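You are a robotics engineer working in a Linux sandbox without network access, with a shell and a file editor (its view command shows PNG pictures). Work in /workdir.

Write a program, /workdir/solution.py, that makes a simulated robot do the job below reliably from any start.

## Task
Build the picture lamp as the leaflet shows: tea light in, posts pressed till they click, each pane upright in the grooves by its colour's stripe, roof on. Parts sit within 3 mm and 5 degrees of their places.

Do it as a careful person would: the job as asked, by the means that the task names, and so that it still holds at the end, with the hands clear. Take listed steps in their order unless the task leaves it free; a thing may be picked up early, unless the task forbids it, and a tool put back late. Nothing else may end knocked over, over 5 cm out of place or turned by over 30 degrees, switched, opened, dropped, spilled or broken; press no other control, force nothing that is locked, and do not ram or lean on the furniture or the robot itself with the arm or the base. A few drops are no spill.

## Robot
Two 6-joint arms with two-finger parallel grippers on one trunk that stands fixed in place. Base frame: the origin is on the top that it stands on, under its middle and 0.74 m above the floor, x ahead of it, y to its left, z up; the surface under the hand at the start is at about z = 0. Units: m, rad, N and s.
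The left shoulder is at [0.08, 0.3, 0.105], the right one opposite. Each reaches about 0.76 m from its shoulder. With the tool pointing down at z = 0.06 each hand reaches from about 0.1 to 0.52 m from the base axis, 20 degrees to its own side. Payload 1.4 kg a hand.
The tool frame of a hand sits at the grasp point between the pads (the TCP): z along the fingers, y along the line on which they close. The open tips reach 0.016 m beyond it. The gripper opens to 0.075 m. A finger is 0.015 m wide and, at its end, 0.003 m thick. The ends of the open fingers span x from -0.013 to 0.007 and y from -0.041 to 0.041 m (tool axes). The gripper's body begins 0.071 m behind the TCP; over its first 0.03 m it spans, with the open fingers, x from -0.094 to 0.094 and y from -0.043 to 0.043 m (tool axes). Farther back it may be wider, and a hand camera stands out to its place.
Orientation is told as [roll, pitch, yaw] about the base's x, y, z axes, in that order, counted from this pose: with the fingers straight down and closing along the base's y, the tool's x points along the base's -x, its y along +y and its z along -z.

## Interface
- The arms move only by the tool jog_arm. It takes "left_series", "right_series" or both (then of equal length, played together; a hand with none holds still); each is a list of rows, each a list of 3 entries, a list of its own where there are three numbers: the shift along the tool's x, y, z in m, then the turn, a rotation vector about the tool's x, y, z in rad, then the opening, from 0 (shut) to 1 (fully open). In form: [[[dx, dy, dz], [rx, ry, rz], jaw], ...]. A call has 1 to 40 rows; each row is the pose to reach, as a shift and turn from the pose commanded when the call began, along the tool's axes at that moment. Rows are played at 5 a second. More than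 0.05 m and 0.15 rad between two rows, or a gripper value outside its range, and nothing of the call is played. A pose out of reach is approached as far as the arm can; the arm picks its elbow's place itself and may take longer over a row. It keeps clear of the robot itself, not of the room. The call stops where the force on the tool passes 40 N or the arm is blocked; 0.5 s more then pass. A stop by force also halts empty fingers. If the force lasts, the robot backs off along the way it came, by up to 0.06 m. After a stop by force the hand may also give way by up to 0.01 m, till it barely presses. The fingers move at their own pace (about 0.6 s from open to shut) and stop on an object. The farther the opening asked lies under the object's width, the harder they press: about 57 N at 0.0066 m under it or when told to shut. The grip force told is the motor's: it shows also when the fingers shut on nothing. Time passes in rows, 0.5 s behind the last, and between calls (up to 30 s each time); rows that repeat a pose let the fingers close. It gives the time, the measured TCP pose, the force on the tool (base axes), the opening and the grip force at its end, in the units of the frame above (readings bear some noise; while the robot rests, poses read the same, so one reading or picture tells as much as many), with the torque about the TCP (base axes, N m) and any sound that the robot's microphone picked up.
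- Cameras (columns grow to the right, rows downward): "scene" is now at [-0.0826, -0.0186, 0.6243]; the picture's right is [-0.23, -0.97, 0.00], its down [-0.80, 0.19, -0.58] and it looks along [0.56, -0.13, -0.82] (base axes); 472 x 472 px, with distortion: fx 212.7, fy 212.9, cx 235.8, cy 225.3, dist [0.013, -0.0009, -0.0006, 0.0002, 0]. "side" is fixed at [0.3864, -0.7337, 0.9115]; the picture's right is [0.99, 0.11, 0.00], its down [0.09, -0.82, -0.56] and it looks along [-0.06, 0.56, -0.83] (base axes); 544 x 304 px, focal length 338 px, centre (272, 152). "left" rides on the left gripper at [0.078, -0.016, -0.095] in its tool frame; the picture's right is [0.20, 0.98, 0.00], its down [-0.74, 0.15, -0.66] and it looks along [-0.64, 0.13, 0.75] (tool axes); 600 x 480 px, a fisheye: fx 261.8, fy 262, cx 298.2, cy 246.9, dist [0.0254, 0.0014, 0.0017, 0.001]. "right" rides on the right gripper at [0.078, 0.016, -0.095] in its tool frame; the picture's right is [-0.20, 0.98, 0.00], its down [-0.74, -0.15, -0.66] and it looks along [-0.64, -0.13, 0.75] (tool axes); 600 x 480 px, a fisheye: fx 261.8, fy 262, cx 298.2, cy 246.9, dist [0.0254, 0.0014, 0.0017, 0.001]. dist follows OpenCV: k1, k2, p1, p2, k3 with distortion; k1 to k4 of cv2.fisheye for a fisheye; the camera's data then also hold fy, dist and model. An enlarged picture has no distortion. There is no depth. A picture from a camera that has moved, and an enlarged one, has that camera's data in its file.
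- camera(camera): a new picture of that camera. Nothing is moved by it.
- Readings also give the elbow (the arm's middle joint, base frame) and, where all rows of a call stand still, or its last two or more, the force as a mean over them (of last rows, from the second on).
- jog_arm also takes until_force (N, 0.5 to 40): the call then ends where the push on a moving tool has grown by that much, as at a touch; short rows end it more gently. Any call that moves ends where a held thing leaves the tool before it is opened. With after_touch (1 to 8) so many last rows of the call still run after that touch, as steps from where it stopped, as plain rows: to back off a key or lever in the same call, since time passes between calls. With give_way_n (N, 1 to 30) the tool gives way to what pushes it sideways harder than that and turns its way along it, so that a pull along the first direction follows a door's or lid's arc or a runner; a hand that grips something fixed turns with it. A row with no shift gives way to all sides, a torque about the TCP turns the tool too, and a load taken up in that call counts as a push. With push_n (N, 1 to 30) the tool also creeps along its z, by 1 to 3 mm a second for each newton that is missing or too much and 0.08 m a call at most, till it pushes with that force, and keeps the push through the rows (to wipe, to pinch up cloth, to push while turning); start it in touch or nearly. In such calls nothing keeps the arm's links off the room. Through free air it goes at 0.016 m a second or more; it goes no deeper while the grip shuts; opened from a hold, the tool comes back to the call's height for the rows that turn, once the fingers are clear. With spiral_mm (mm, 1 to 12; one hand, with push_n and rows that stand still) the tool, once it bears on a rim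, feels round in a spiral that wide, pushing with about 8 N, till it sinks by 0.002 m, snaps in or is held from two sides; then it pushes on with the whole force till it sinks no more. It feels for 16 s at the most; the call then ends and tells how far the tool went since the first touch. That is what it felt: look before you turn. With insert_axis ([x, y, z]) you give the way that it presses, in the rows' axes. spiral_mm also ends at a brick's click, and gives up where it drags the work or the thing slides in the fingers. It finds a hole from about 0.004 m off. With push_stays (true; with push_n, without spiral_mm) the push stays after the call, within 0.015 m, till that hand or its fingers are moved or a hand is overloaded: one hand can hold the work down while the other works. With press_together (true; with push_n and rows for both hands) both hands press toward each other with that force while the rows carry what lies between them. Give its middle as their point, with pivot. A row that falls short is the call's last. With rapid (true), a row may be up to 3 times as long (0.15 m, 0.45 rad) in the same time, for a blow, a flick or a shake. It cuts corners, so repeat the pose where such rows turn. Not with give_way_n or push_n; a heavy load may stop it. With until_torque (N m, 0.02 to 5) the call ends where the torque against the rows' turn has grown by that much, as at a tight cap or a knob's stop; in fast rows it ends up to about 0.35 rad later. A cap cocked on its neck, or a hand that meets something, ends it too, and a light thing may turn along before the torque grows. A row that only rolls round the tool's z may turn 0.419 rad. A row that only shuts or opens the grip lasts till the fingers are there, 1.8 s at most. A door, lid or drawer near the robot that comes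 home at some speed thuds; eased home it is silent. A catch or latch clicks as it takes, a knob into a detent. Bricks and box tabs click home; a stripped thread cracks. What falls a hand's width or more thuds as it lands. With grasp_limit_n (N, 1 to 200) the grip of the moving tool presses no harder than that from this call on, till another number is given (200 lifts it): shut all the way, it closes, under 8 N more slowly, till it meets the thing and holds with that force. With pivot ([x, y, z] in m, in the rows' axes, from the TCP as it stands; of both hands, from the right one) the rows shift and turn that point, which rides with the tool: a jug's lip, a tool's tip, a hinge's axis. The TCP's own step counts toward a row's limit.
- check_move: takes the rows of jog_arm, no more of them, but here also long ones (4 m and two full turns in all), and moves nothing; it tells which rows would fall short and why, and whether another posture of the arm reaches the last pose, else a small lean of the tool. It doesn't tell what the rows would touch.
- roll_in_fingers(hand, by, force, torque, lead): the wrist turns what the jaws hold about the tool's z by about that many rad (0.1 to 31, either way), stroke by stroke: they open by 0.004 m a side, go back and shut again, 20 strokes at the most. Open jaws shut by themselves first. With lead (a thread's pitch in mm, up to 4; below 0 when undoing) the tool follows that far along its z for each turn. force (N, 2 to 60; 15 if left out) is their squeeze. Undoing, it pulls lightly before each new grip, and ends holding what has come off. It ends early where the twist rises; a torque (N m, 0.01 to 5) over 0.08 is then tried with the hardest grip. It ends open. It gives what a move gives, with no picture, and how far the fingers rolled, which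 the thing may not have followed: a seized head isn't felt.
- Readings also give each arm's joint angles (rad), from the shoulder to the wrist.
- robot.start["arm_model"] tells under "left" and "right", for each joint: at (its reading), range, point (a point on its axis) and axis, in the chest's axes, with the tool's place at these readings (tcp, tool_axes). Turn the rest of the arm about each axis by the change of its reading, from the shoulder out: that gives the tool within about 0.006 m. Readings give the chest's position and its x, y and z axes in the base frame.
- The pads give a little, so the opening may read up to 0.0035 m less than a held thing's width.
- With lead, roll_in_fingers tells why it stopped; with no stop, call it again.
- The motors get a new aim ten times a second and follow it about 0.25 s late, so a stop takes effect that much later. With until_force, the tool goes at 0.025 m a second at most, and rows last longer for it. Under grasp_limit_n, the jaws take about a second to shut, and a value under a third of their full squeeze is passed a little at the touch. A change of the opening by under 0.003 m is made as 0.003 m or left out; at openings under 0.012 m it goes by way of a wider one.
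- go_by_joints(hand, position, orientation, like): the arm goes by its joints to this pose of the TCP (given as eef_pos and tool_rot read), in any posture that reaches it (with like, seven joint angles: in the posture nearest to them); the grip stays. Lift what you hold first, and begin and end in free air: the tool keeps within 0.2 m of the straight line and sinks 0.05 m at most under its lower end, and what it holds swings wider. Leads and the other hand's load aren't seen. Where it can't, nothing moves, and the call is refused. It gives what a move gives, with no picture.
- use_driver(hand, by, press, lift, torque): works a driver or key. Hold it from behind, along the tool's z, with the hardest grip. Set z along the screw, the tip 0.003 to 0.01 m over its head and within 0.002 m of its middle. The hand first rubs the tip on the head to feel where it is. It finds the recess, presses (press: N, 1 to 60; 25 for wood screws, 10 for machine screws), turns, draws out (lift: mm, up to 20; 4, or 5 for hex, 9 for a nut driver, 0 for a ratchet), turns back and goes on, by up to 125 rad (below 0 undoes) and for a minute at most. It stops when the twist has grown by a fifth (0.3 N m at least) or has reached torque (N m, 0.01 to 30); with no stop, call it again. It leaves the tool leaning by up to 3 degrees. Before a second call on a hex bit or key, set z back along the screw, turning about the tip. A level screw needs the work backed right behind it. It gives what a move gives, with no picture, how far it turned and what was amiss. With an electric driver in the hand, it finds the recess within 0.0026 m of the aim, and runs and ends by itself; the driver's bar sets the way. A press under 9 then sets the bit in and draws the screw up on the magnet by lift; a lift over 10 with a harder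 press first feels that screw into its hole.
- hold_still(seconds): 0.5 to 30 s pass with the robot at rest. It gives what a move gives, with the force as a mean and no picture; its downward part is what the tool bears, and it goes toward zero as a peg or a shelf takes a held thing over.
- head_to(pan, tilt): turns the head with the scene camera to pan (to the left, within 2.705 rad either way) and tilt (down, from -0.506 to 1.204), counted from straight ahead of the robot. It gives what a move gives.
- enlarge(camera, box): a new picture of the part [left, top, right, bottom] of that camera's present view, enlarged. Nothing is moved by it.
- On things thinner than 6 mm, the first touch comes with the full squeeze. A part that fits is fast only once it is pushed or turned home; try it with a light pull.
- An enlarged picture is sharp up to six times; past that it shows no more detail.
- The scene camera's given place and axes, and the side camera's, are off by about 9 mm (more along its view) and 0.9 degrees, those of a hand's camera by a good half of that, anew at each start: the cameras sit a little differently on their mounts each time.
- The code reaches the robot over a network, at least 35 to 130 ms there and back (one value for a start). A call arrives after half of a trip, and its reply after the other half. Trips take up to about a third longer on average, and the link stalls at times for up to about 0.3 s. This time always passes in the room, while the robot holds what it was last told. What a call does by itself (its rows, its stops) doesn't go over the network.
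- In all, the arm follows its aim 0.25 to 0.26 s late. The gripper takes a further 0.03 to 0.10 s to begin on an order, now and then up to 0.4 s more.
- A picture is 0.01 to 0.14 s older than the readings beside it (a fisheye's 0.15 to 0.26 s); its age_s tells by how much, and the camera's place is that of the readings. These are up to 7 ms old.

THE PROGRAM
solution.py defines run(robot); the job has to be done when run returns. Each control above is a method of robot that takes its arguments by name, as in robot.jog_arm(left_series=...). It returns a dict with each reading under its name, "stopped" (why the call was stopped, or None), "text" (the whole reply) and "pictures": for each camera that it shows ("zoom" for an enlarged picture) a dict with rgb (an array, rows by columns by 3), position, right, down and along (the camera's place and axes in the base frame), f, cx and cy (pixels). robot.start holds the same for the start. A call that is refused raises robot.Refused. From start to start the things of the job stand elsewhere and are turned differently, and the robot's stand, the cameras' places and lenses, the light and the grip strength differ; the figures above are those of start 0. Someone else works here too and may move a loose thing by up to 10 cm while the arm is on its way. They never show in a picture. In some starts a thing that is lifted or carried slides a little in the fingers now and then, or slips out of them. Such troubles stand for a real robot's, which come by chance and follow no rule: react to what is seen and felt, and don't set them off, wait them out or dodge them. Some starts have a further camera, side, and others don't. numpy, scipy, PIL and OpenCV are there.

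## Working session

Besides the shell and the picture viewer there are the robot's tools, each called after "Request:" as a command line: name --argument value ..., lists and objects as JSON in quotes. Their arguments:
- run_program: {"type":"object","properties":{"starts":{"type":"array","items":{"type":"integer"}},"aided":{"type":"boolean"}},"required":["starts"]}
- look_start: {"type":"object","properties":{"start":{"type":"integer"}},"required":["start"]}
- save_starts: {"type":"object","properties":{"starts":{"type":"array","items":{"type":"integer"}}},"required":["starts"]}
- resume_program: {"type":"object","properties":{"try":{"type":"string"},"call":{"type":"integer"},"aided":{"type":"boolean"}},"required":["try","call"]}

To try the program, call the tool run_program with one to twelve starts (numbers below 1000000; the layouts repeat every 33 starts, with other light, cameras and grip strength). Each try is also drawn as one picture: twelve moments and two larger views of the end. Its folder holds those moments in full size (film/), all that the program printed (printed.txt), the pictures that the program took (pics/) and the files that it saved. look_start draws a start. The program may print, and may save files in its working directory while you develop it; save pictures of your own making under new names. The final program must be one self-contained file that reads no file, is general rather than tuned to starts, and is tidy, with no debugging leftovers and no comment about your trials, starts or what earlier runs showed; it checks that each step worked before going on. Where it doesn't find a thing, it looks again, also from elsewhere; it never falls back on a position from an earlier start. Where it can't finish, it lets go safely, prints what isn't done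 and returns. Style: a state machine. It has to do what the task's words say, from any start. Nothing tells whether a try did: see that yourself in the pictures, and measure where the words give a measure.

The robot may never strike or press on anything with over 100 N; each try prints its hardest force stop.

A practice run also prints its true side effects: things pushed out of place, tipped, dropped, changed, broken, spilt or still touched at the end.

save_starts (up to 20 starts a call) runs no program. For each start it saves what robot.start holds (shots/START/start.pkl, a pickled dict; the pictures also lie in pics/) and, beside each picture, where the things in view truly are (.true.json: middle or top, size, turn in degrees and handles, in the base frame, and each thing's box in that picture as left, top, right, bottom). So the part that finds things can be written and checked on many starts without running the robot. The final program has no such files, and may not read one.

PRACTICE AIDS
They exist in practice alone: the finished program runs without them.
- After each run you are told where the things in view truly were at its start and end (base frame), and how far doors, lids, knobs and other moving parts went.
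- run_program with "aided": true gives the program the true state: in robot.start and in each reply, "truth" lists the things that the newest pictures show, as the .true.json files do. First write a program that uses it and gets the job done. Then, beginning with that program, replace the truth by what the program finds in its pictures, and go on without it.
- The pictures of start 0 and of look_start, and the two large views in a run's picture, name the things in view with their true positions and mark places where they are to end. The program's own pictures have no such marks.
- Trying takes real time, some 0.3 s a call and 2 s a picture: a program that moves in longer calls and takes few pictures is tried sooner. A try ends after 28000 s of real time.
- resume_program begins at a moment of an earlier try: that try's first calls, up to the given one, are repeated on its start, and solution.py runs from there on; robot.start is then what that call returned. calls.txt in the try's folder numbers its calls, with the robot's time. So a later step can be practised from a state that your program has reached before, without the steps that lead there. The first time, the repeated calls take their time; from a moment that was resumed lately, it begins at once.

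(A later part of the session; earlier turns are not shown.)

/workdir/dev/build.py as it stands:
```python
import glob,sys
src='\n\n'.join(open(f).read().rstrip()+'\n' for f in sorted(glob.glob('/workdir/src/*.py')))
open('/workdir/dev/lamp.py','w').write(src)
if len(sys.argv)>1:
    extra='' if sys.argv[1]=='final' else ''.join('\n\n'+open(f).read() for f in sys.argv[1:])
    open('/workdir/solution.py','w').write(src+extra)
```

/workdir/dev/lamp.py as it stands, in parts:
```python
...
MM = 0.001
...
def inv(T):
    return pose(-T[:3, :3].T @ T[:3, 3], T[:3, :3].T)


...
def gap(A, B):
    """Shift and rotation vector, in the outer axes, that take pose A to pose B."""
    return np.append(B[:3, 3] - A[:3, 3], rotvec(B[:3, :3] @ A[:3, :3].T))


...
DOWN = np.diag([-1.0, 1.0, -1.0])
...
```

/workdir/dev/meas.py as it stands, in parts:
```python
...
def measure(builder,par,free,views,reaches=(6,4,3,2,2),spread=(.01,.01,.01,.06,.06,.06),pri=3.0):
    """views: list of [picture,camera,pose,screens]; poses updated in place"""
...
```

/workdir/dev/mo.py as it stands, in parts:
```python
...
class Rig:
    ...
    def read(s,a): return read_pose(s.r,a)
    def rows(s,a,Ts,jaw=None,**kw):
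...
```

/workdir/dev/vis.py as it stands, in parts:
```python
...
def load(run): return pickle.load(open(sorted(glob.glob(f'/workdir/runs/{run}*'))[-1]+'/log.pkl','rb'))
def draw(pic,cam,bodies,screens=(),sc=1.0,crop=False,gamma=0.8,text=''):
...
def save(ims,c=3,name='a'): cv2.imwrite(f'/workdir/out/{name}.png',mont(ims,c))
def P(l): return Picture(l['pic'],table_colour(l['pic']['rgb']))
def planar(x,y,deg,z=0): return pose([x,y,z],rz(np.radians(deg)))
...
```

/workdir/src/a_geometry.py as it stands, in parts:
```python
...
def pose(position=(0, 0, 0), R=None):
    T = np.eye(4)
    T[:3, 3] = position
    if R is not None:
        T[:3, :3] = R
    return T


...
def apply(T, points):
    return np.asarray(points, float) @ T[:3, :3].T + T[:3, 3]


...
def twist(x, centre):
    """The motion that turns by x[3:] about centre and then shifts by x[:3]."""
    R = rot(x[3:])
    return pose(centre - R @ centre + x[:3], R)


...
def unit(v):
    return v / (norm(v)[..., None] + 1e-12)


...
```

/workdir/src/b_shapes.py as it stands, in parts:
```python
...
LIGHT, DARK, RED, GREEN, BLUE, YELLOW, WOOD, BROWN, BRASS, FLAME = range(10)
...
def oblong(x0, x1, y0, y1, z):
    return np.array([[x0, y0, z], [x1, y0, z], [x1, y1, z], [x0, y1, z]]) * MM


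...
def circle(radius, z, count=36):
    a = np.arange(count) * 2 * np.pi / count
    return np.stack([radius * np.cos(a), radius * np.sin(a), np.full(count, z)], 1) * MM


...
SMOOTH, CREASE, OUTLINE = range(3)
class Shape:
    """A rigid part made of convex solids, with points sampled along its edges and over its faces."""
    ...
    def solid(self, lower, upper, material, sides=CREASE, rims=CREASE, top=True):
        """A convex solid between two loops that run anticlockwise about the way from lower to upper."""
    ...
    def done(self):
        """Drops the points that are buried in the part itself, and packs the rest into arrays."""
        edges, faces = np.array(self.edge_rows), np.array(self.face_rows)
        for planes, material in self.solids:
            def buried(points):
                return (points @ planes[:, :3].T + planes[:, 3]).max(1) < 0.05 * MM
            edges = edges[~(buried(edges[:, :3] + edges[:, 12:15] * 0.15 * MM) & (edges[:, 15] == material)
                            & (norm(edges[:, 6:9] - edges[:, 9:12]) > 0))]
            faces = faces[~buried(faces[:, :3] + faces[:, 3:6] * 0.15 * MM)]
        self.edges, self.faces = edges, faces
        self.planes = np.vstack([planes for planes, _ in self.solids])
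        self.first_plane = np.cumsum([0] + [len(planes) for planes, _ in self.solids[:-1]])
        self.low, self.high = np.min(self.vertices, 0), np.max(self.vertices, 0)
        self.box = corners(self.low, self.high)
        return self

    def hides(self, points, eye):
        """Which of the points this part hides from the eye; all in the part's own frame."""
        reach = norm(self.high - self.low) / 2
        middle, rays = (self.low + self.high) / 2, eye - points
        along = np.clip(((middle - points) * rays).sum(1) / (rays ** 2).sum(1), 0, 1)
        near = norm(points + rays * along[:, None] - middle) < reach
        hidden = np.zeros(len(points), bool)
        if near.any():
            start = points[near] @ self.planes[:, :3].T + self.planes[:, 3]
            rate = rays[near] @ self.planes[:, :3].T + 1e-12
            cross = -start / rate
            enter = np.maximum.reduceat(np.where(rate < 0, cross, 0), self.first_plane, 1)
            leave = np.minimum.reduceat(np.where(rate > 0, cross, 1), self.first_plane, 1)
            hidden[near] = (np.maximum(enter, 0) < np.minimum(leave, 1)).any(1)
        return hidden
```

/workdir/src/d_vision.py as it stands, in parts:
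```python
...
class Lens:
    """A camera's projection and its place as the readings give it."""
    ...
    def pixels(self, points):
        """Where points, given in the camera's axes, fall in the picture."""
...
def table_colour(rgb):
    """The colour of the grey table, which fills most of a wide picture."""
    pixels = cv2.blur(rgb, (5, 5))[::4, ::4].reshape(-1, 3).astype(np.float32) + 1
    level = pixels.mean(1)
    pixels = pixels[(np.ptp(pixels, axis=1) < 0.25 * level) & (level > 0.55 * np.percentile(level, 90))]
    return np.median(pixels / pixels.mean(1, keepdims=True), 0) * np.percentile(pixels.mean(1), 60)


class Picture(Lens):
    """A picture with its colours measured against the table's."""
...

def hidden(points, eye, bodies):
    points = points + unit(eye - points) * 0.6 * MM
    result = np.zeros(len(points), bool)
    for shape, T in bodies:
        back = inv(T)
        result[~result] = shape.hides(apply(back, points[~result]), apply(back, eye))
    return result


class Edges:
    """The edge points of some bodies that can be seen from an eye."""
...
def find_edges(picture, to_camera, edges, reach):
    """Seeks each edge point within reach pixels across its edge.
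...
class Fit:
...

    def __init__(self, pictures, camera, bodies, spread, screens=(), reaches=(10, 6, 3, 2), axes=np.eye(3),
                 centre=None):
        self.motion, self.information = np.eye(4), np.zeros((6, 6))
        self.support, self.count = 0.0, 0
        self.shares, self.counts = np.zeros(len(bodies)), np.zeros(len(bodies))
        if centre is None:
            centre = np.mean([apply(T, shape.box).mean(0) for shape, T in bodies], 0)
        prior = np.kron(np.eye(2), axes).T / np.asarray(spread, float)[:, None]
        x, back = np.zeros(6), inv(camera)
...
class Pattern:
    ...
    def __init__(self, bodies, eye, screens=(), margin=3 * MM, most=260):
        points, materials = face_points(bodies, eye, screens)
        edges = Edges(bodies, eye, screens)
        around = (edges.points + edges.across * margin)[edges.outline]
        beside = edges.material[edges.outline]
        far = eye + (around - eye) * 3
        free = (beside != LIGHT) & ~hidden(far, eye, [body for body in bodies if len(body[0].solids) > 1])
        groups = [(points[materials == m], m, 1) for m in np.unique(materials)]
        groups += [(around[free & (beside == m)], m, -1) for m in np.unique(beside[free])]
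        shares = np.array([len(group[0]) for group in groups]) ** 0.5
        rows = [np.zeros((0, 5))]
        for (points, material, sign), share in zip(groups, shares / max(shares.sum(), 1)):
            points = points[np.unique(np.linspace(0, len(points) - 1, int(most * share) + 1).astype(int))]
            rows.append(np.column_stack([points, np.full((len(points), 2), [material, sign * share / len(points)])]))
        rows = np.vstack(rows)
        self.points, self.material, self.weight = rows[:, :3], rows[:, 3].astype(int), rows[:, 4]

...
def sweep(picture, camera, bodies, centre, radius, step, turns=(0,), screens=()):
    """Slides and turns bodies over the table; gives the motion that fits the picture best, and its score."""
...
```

View /workdir/out/a.png

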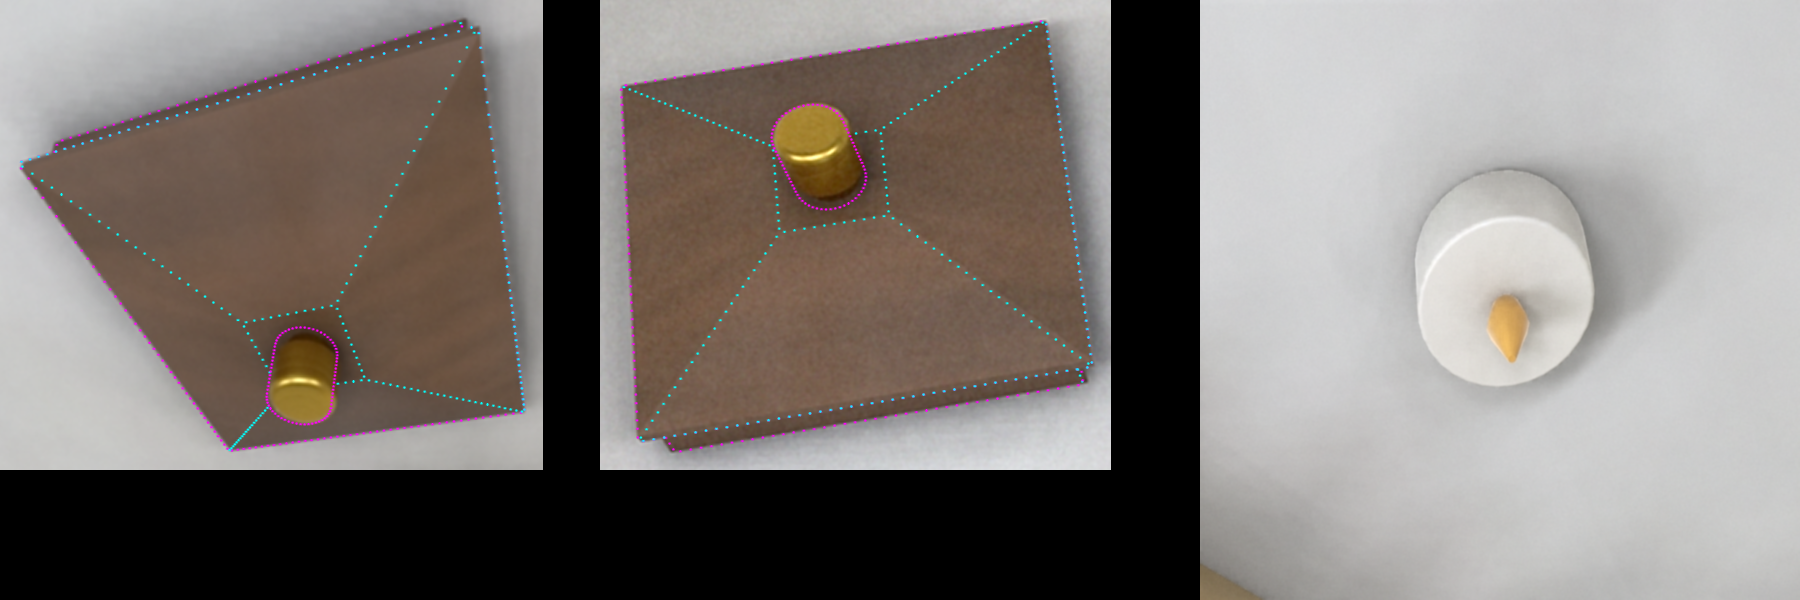

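```bash
cd /workdir; cat > dev/t.py <<'E'
from meas import *
L=load('005')
def light(p):
    s=Shape(1.5)
    s.solid(circle(19,0),circle(19,p['h']),LIGHT,SMOOTH,CREASE)
    for (r0,z0),(r1,z1) in itertools.pairwise([(p['r0'],p['h']),(p['r1'],p['z1']),(p['r2'],36)]):
        s.solid(circle(r0,z0,12),circle(r1,z1,12),FLAME,SMOOTH,SMOOTH)
    return s.done()
par=dict(h=19,r0=3,r1=4.4,z1=25,r2=0.7)
V=[]
for l in L[9:12]:
    p=P(l); S=light(par); T=planar(0.332,-0.239,0)
    M,s=sweep(p,p.T,[(S,T)],T[:3,3],0.04,0.001); print(s,M[:2,3]); V.append([p,p.T,M@T,()])
ims=[draw(v[0],v[1],[(light(par),v[2])],sc=1,crop=True) for v in V]
par=measure(light,par,list(par),V,reaches=(14,10,8,6,4,3,2),spread=(.01,.01,.01,.03,.03,.03))
ims+=[draw(v[0],v[1],[(light(par),v[2])],sc=1,crop=True) for v in V]
L=load('007_start18')
for l in (L[2],L[6],L[0]):
    p=P(l); T=read_pose=pose(l['r'][l['cam']+'_eef_pos'],Rotation.from_euler('xyz',l['r'][l['cam']+'_tool_rot']).as_matrix()@DOWN)
    o=l['r'][l['cam']+'_opening']
    ims.append(draw(p,p.T,[(FINGERS[s],T@pose([0,s*o/2,0])) for s in(-1,1)],gamma=0.55,crop=True))
save(ims)
E
cd dev; python3 t.py
```

```text
0.8962922162200088 [-0.01  0.  ]
0.9033108765186718 [-0.009 -0.02 ]
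0.8980991351488374 [-0.005  0.012]
med 0.24 in1 0.91 {'h': 16.61, 'r0': 2.71, 'r1': 4.25, 'z1': 21.38, 'r2': 0.28}
```

View /workdir/out/a.png

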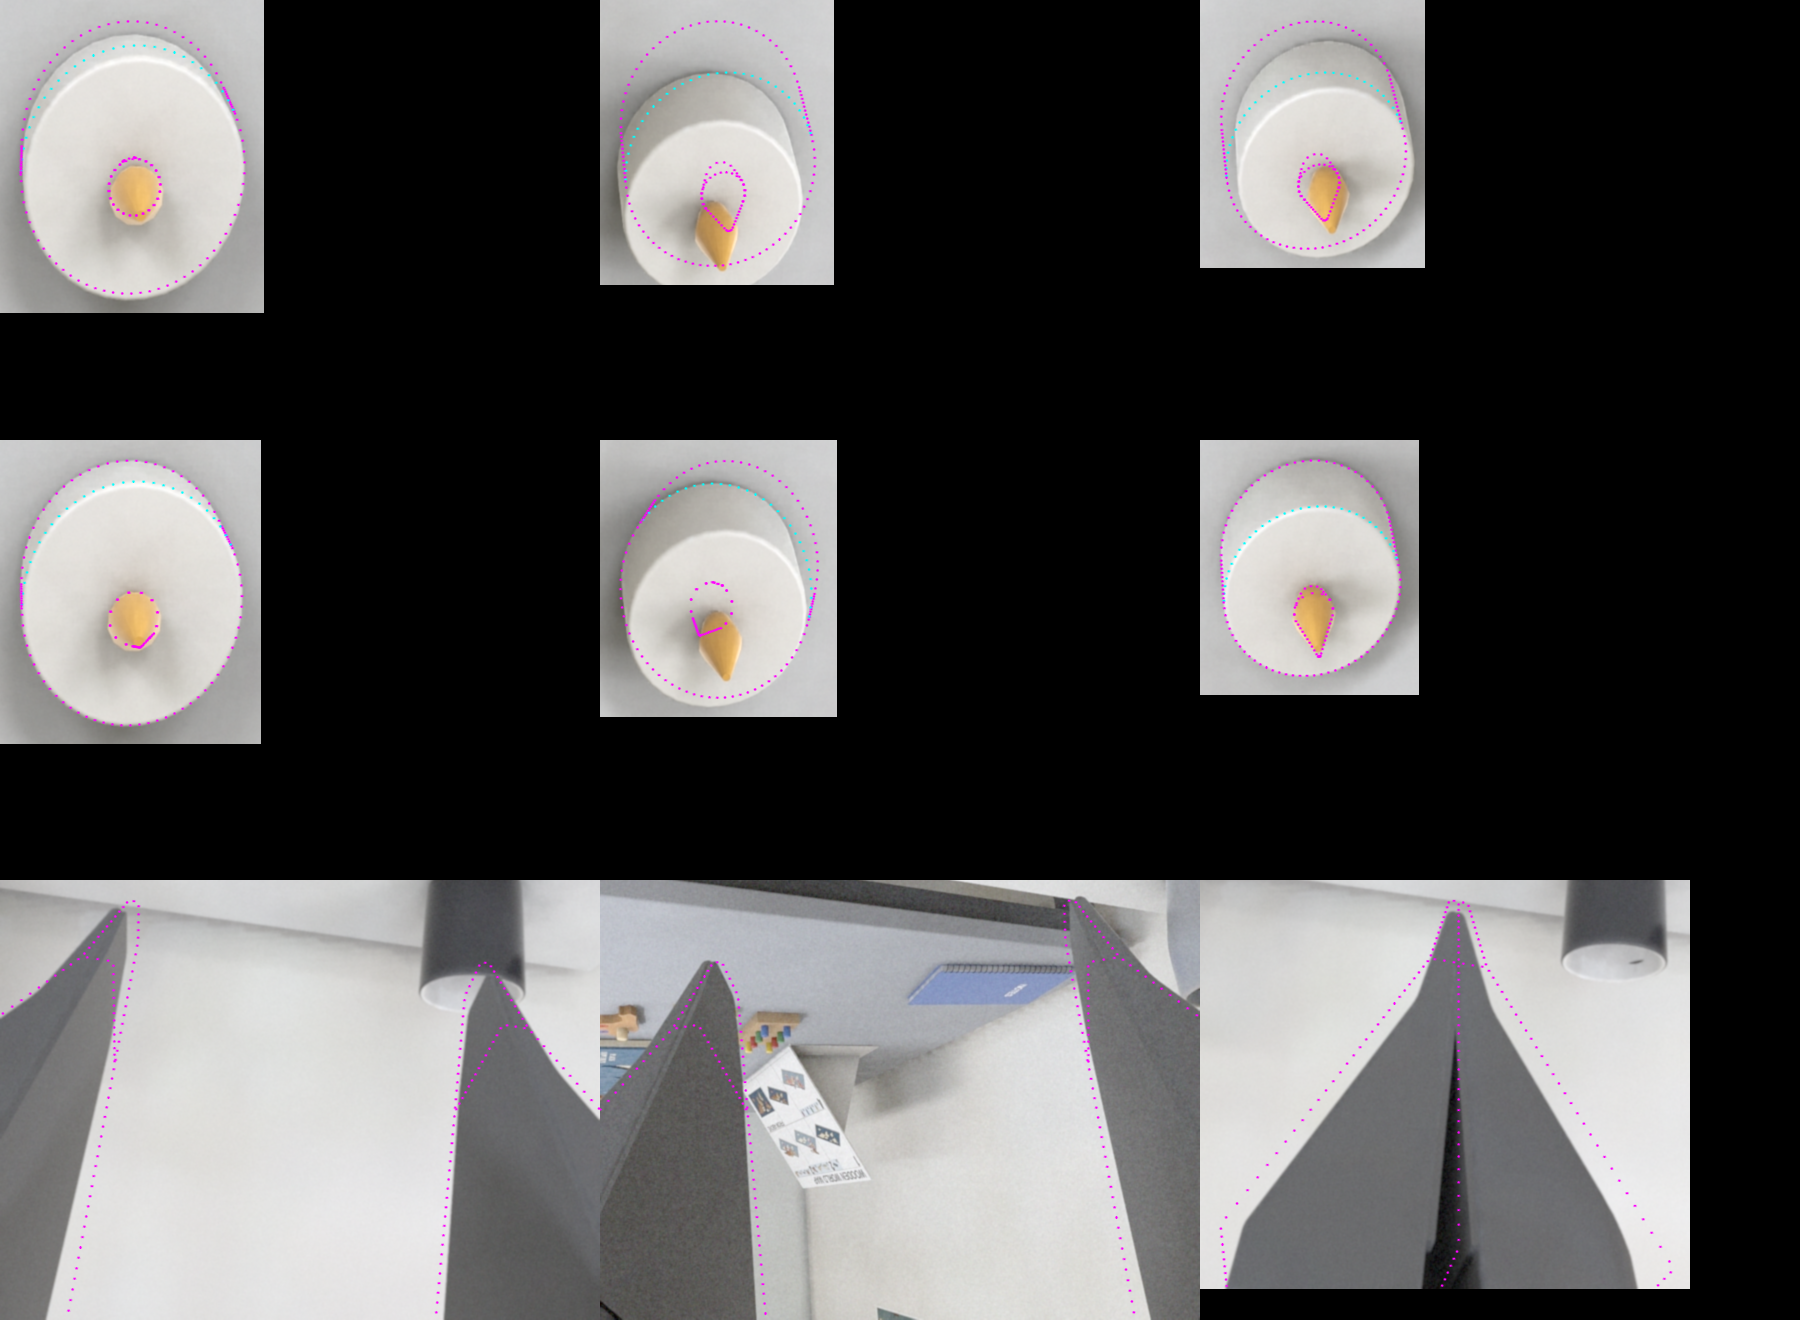

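```bash
cd /workdir; python3 - <<'E'
import re
s=open('src/b_shapes.py').read()
s=s.replace("""        self.first_plane = np.cumsum""","""        self.materials = np.array([material for _, material in self.solids])
        self.first_plane = np.cumsum""")
s=s.replace('''    def hides(self, points, eye):
        """Which of the points this part hides from the eye; all in the part's own frame."""''','''    def hides(self, points, eye, material=None):
        """Which points this part, or its solids of one material, hides from the eye; all in the part's frame."""''')
s=s.replace("hidden[near] = (np.maximum(enter, 0) < np.minimum(leave, 1)).any(1)","""counted = (self.materials == material) | (material is None)
            hidden[near] = ((np.maximum(enter, 0) < np.minimum(leave, 1)) & counted).any(1)""")
open('src/b_shapes.py','w').write(s)
s=open('src/d_vision.py').read()
s=s.replace("def hidden(points, eye, bodies):","def hidden(points, eye, bodies, material=None):").replace("apply(back, eye))\n    return result","apply(back, eye), material)\n    return result")
a=s.index("        around = (edges.points"); b=s.index("        shares = np.array([len(group")
s=s[:a]+'''        groups = []
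        for material in np.unique(np.append(materials, edges.material[edges.outline])):
            on, rim = points[materials == material], edges.outline & (edges.material == material)
            within, around = (edges.points[rim] + edges.across[rim] * step for step in (-1.2 * MM, margin))
            within, around = (at[hidden(eye + (at - eye) * 3, eye, bodies, material) == covered]
                              for at, covered in ((within, True), (around, False)))
            groups.append((np.vstack([on, within[~hidden(within + unit(eye - within) * 5 * MM, eye, bodies)]]),
                           material, 1))
            if material != LIGHT:
                groups.append((around, material, -1))
        groups = [group for group in groups if len(group[0])]
'''+s[b:]
s=s.replace("reaches=(10, 6, 3, 2)","reaches=(16, 10, 6, 3, 2)")
open('src/d_vision.py','w').write(s)
E
python3 dev/build.py; cat > dev/t.py <<'E'
from meas import *
L=load('005')
def light(p):
    s=Shape(1.5)
    s.solid(circle(19,0),circle(19,p['h']),LIGHT,SMOOTH,CREASE)
    for (r0,z0),(r1,z1) in itertools.pairwise([(p['r0'],p['h']),(p['r1'],p['z1']),(p['r2'],p['zt'])]):
        s.solid(circle(r0,z0,12),circle(r1,z1,12),FLAME,SMOOTH,SMOOTH)
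    return s.done()
par=dict(h=17,r0=2.7,r1=4.4,z1=23,r2=0.7,zt=35.5)
V=[]
for l in L[9:12]:
    p=P(l); S=light(par); T=planar(0.332,-0.239,0)
    M,s=sweep(p,p.T,[(S,T)],T[:3,3],0.04,0.001); print(s,M[:2,3]); V.append([p,p.T,M@T,()])
par=measure(light,par,list(par),V,reaches=(14,10,8,6,4,3,2),spread=(.01,.01,.01,.03,.03,.03))
ims=[draw(v[0],v[1],[(light(par),v[2])],sc=1,crop=True) for v in V]
# fingers
def fingers(p,o):
    s=Shape(1.5)
    secs=[(-48,p['a0'],p['b0'],p['t0'],p['i0']),(p['zk'],p['a1'],p['b1'],p['t1'],p['i1']),(p['zm'],p['a2'],p['b2'],p['t2'],0),(16,p['a3'],p['b3'],p['t3'],0)]
    for sg in(-1,1):
        loops=[oblong(x0,x1,*sorted((sg*(o/2+i),sg*(o/2+t))),z) for z,x0,x1,t,i in secs]
        for lo,up in itertools.pairwise(loops): s.solid(lo,up,DARK,SMOOTH,SMOOTH)
    s.done(); e=s.edges
    s.edges=e[(np.abs(e[:,5])>0.3)|(e[:,2]>0.0159)]
    return s
par=dict(a0=-55,b0=7,t0=19.5,i0=0.5,zk=-18,a1=-28,b1=7,t1=6,i1=0,zm=5,a2=-11,b2=7,t2=3,a3=-2,b3=5,t3=1.5)
G=[]
for s in (2,5,14,16,18,26):
    L=load(f'007_start{s}')
    for k in (0,4):
        a=L[k]['cam']; l=L[k]; T=pose(l['r'][a+'_eef_pos'],Rotation.from_euler('xyz',l['r'][a+'_tool_rot']).as_matrix()@DOWN)
        M=np.array([[-.2,.98,0],[-.74,-.15,-.66],[-.64,-.13,.75]]) 
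        w=table_colour(L[k+3]['pic']['rgb'])
        cam=inv(T)@Lens(l['pic']).T
        G.append([[(Picture(L[k+j]['pic'],w),L[k+j]['r'][a+'_opening']*1000) for j in range(3)],cam,np.eye(4),a])
free=list(par)
for reach in (20,16,12,8,6,4,3,3,2):
    n=len(free); rows=[];rhs=[]; cache={}
    for v,(pics,cam,T,a) in enumerate(G):
      for pic,o in pics:
        o=round(o*5)/5
        if o not in cache:
            S=fingers(par,o); dS=[]
            for k in free:
                for h in (1e-3,-1e-3):
                    S2=fingers({**par,k:par[k]+h},o)
                    if S2.edges.shape==S.edges.shape: break
                dS.append((S2.edges[:,:3]-S.edges[:,:3])/h)
            cache[o]=S,dS,cKDTree(S.edges[:,:3])
        S,dS,tree=cache[o]
        e=Edges([(S,T)],cam[:3,3]); uv,nr,ins,good=find_edges(pic,inv(cam),e,reach)
        idx=tree.query(apply(inv(T),e.points))[1]
        good&=~hidden(cam[:3,3]+(e.points+e.across*0.0008-cam[:3,3])*2,cam[:3,3],[(S,T)])
        m=lambda X:((pic.pixels(apply(inv(cam),X))-uv)*nr).sum(1)
        r=m(e.points); J=np.zeros((len(r),n+6*len(G)))
        for j,d in enumerate(dS): J[:,j]=(m(e.points+d[idx]*1e-2)-r)/1e-2
        for j in range(6): J[:,n+6*v+j]=(m(apply(twist(np.eye(6)[j]*1e-5,cam[:3,3]),e.points))-r)/1e-5
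        rows.append(J[good]);rhs.append(r[good])
    J=np.vstack(rows);r=np.concatenate(rhs); x=np.zeros(J.shape[1])
    cur=np.concatenate([np.zeros(n)]+[gap(g[1],g[2]@g[1]) for g in G])
    Pm=np.diag(np.concatenate([np.full(n,1.0 if reach<14 else 0.05),np.tile([.003]*3+[.006]*3,len(G))])**-2.)*30
    for sc in np.geomspace(reach/2,max(reach/5,0.5),6):
        w=1/(1+((r+J@x)/sc)**2)**2
        x=-np.linalg.solve(J.T@(J*w[:,None])+Pm,J.T@(w*r)+Pm@cur)
    for k,d in zip(free,x): par[k]+=d
    for v,g in enumerate(G): g[2]=twist(x[n+6*v:n+6*v+6],g[1][:3,3])@g[2]
res=np.abs(r+J@x); print('med',np.median(res).round(2),(res<1).mean().round(2),{k:round(float(v),2) for k,v in par.items()})
for g in G: print(g[3],(g[2][:3,3]*1000).round(1),(gap(g[1],g[2]@g[1])*1000).round(1))
ims+=[draw(G[i][0][j][0],G[i][1],[(fingers(par,G[i][0][j][1]),G[i][2])],gamma=0.55,crop=True) for i,j in((0,2),(3,1),(4,0))]
save(ims)
E
cd dev; time python3 t.py
```

```text
0.8578344478080541 [-0.009  0.001]
0.880068749105663 [-0.004 -0.013]
0.8984612690757152 [-0.001  0.01 ]
med 0.21 in1 0.93 {'h': 16.66, 'r0': 2.63, 'r1': 4.27, 'z1': 21.5, 'r2': 0.9, 'zt': 33.78}
med 0.38 0.78 {'a0': -58.54, 'b0': 8.9, 't0': 20.4, 'i0': 2.8, 'zk': -15.32, 'a1': -30.34, 'b1': 8.5, 't1': 6.89, 'i1': 0.96, 'zm': 5.54, 'a2': -12.06, 'b2': 8.29, 't2': 3.22, 'a3': -1.35, 'b3': 7.06, 't3': 1.25}
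left [-0.2  3.4  5.2] [-0.3  3.3  5.1 -0.6  1.4 -0.7]
right [ 0.4  1.1 -1.5] [ 0.4  1.1 -1.4  0.5 -0.6 -1.1]
left [-4.2 -1.9 -0.4] [-4.1 -1.7 -0.3 -0.2 -1.3  2.3]
right [0.2 2.  0.2] [ 0.2  1.9  0.1 -0.5  0.2 -0.7]
left [-1.   4.6  1.1] [-1.   4.1  1.1 -3.   0.3 -1.8]
right [ 0.7  4.6 -1.7] [ 0.8  4.2 -1.7 -0.8 -0.1 -4.2]
left [ 1.4  0.4 -0.1] [ 1.3  0.4 -0.2 -0.3  0.4 -0.2]
right [-2.2 -2.4  1.1] [-2.2 -2.1  1.1  2.3 -0.   1.5]
left [ 1.3 -0.9 -4.5] [ 1.4 -0.8 -4.4 -0.8 -0.7  2.3]
right [ 2.4  0.4 -0.7] [ 2.3  0.4 -0.7 -0.2  0.7  0.6]
left [-0.2  3.4  5.2] [-0.3  3.3  5.1 -0.6  1.4 -0.7]
right [ 0.4  1.1 -1.5] [ 0.4  1.1 -1.4  0.5 -0.6 -1.1]
real	0m26.984s
user	0m26.745s
sys	0m0.208s
```

View /workdir/out/a.png

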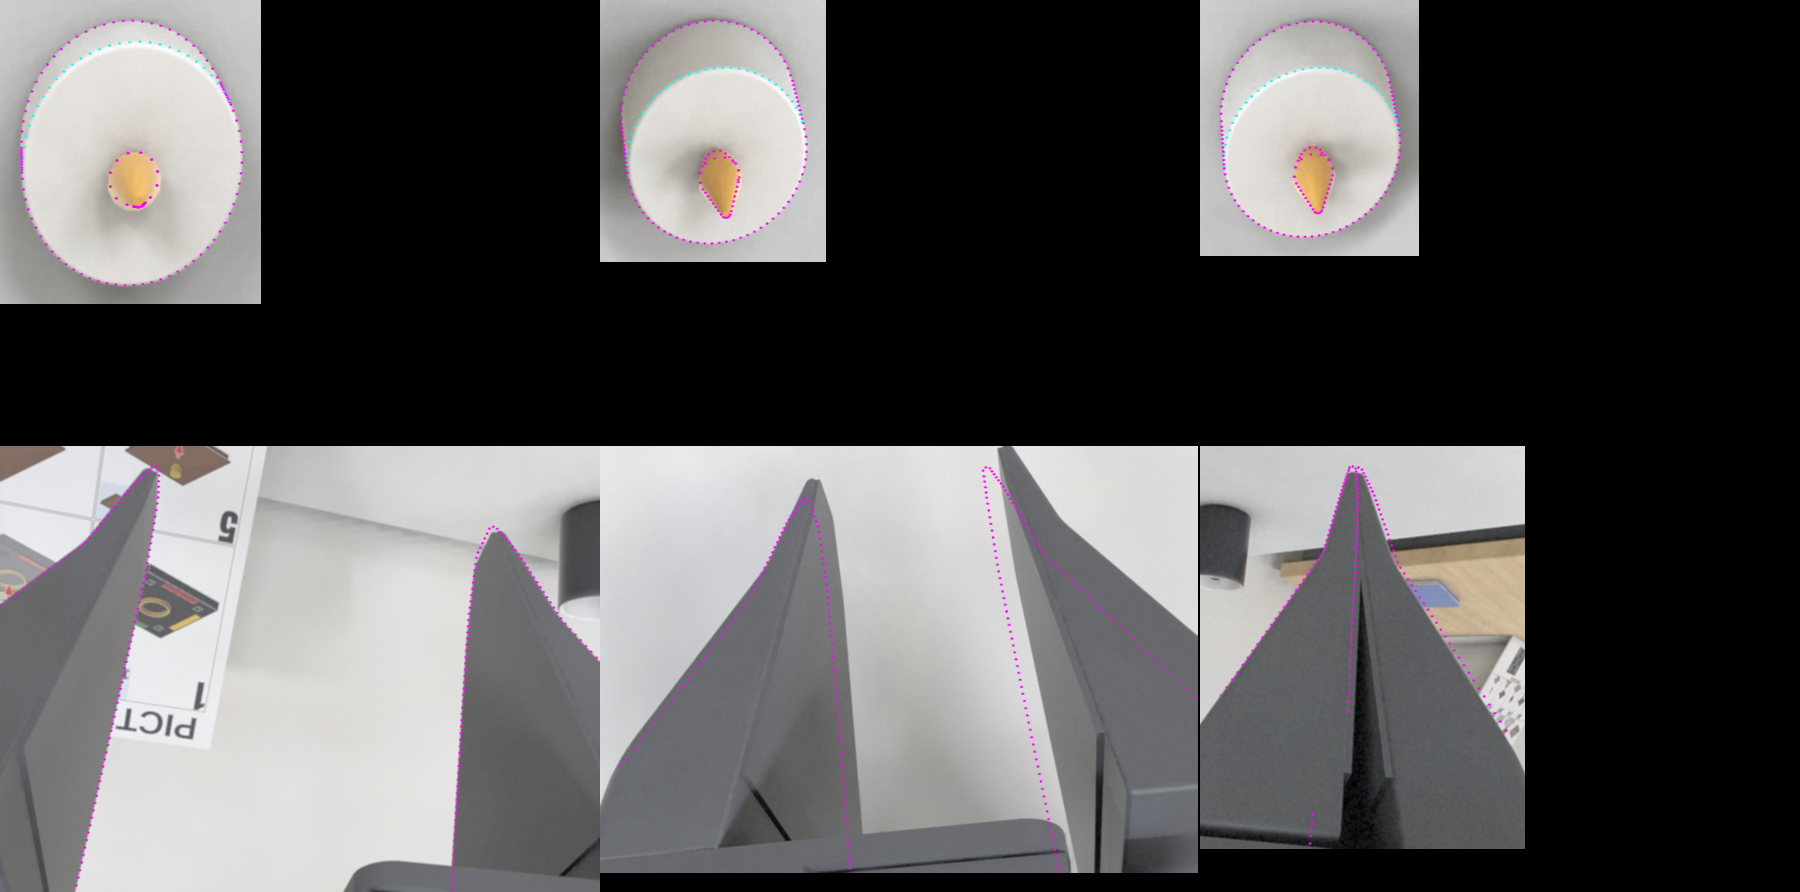

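```bash
cd /workdir && ls -la src dev runs && wc -l src/*.py
```

```text
dev:
total 88
drwxr-xr-x 3 agent agent  4096 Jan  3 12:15 .
drwxr-xr-x 9 agent agent  4096 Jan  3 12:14 ..
drwxr-xr-x 2 agent agent  4096 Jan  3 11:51 __pycache__
-rw-r--r-- 1 agent agent  3099 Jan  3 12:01 ba.py
-rw-r--r-- 1 agent agent   323 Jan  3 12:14 build.py
-rw-r--r-- 1 agent agent  2469 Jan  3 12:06 fit_base.py
-rw-r--r-- 1 agent agent  2062 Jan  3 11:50 kin.py
-rw-r--r-- 1 agent agent 27946 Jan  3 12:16 lamp.py
-rw-r--r-- 1 agent agent  2049 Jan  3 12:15 meas.py
-rw-r--r-- 1 agent agent  4290 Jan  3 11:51 mo.py
-rw-r--r-- 1 agent agent   613 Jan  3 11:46 mont.py
-rw-r--r-- 1 agent agent   537 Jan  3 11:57 show.py
-rw-r--r-- 1 agent agent   790 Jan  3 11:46 summ.py
-rw-r--r-- 1 agent agent  3761 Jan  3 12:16 t.py
-rw-r--r-- 1 agent agent  1333 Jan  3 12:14 vis.py

runs:
total 52
drwxr-xr-x 13 agent agent 4096 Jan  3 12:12 .
drwxr-xr-x  9 agent agent 4096 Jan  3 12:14 ..
drwxr-xr-x  4 agent agent 4096 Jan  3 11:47 003_start9
drwxr-xr-x  4 agent agent 4096 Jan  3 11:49 004_start8
drwxr-xr-x  4 agent agent 4096 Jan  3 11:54 005_start9
drwxr-xr-x  4 agent agent 4096 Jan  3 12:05 006_start22
drwxr-xr-x  4 agent agent 4096 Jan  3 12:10 007_start14
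drwxr-xr-x  4 agent agent 4096 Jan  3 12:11 007_start16
drwxr-xr-x  4 agent agent 4096 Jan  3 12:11 007_start18
drwxr-xr-x  4 agent agent 4096 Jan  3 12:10 007_start2
drwxr-xr-x  4 agent agent 4096 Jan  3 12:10 007_start26
drwxr-xr-x  4 agent agent 4096 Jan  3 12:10 007_start5
drwxr-xr-x  4 agent agent 4096 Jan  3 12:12 008_start8

src:
total 44
drwxr-xr-x 2 agent agent  4096 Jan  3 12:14 .
drwxr-xr-x 9 agent agent  4096 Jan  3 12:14 ..
-rw-r--r-- 1 agent agent  4306 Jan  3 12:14 a_geometry.py
-rw-r--r-- 1 agent agent  7375 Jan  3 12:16 b_shapes.py
-rw-r--r-- 1 agent agent  3815 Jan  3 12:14 c_parts.py
-rw-r--r-- 1 agent agent 12444 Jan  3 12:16 d_vision.py
  142 src/a_geometry.py
  140 src/b_shapes.py
   90 src/c_parts.py
  231 src/d_vision.py
  603 total
```

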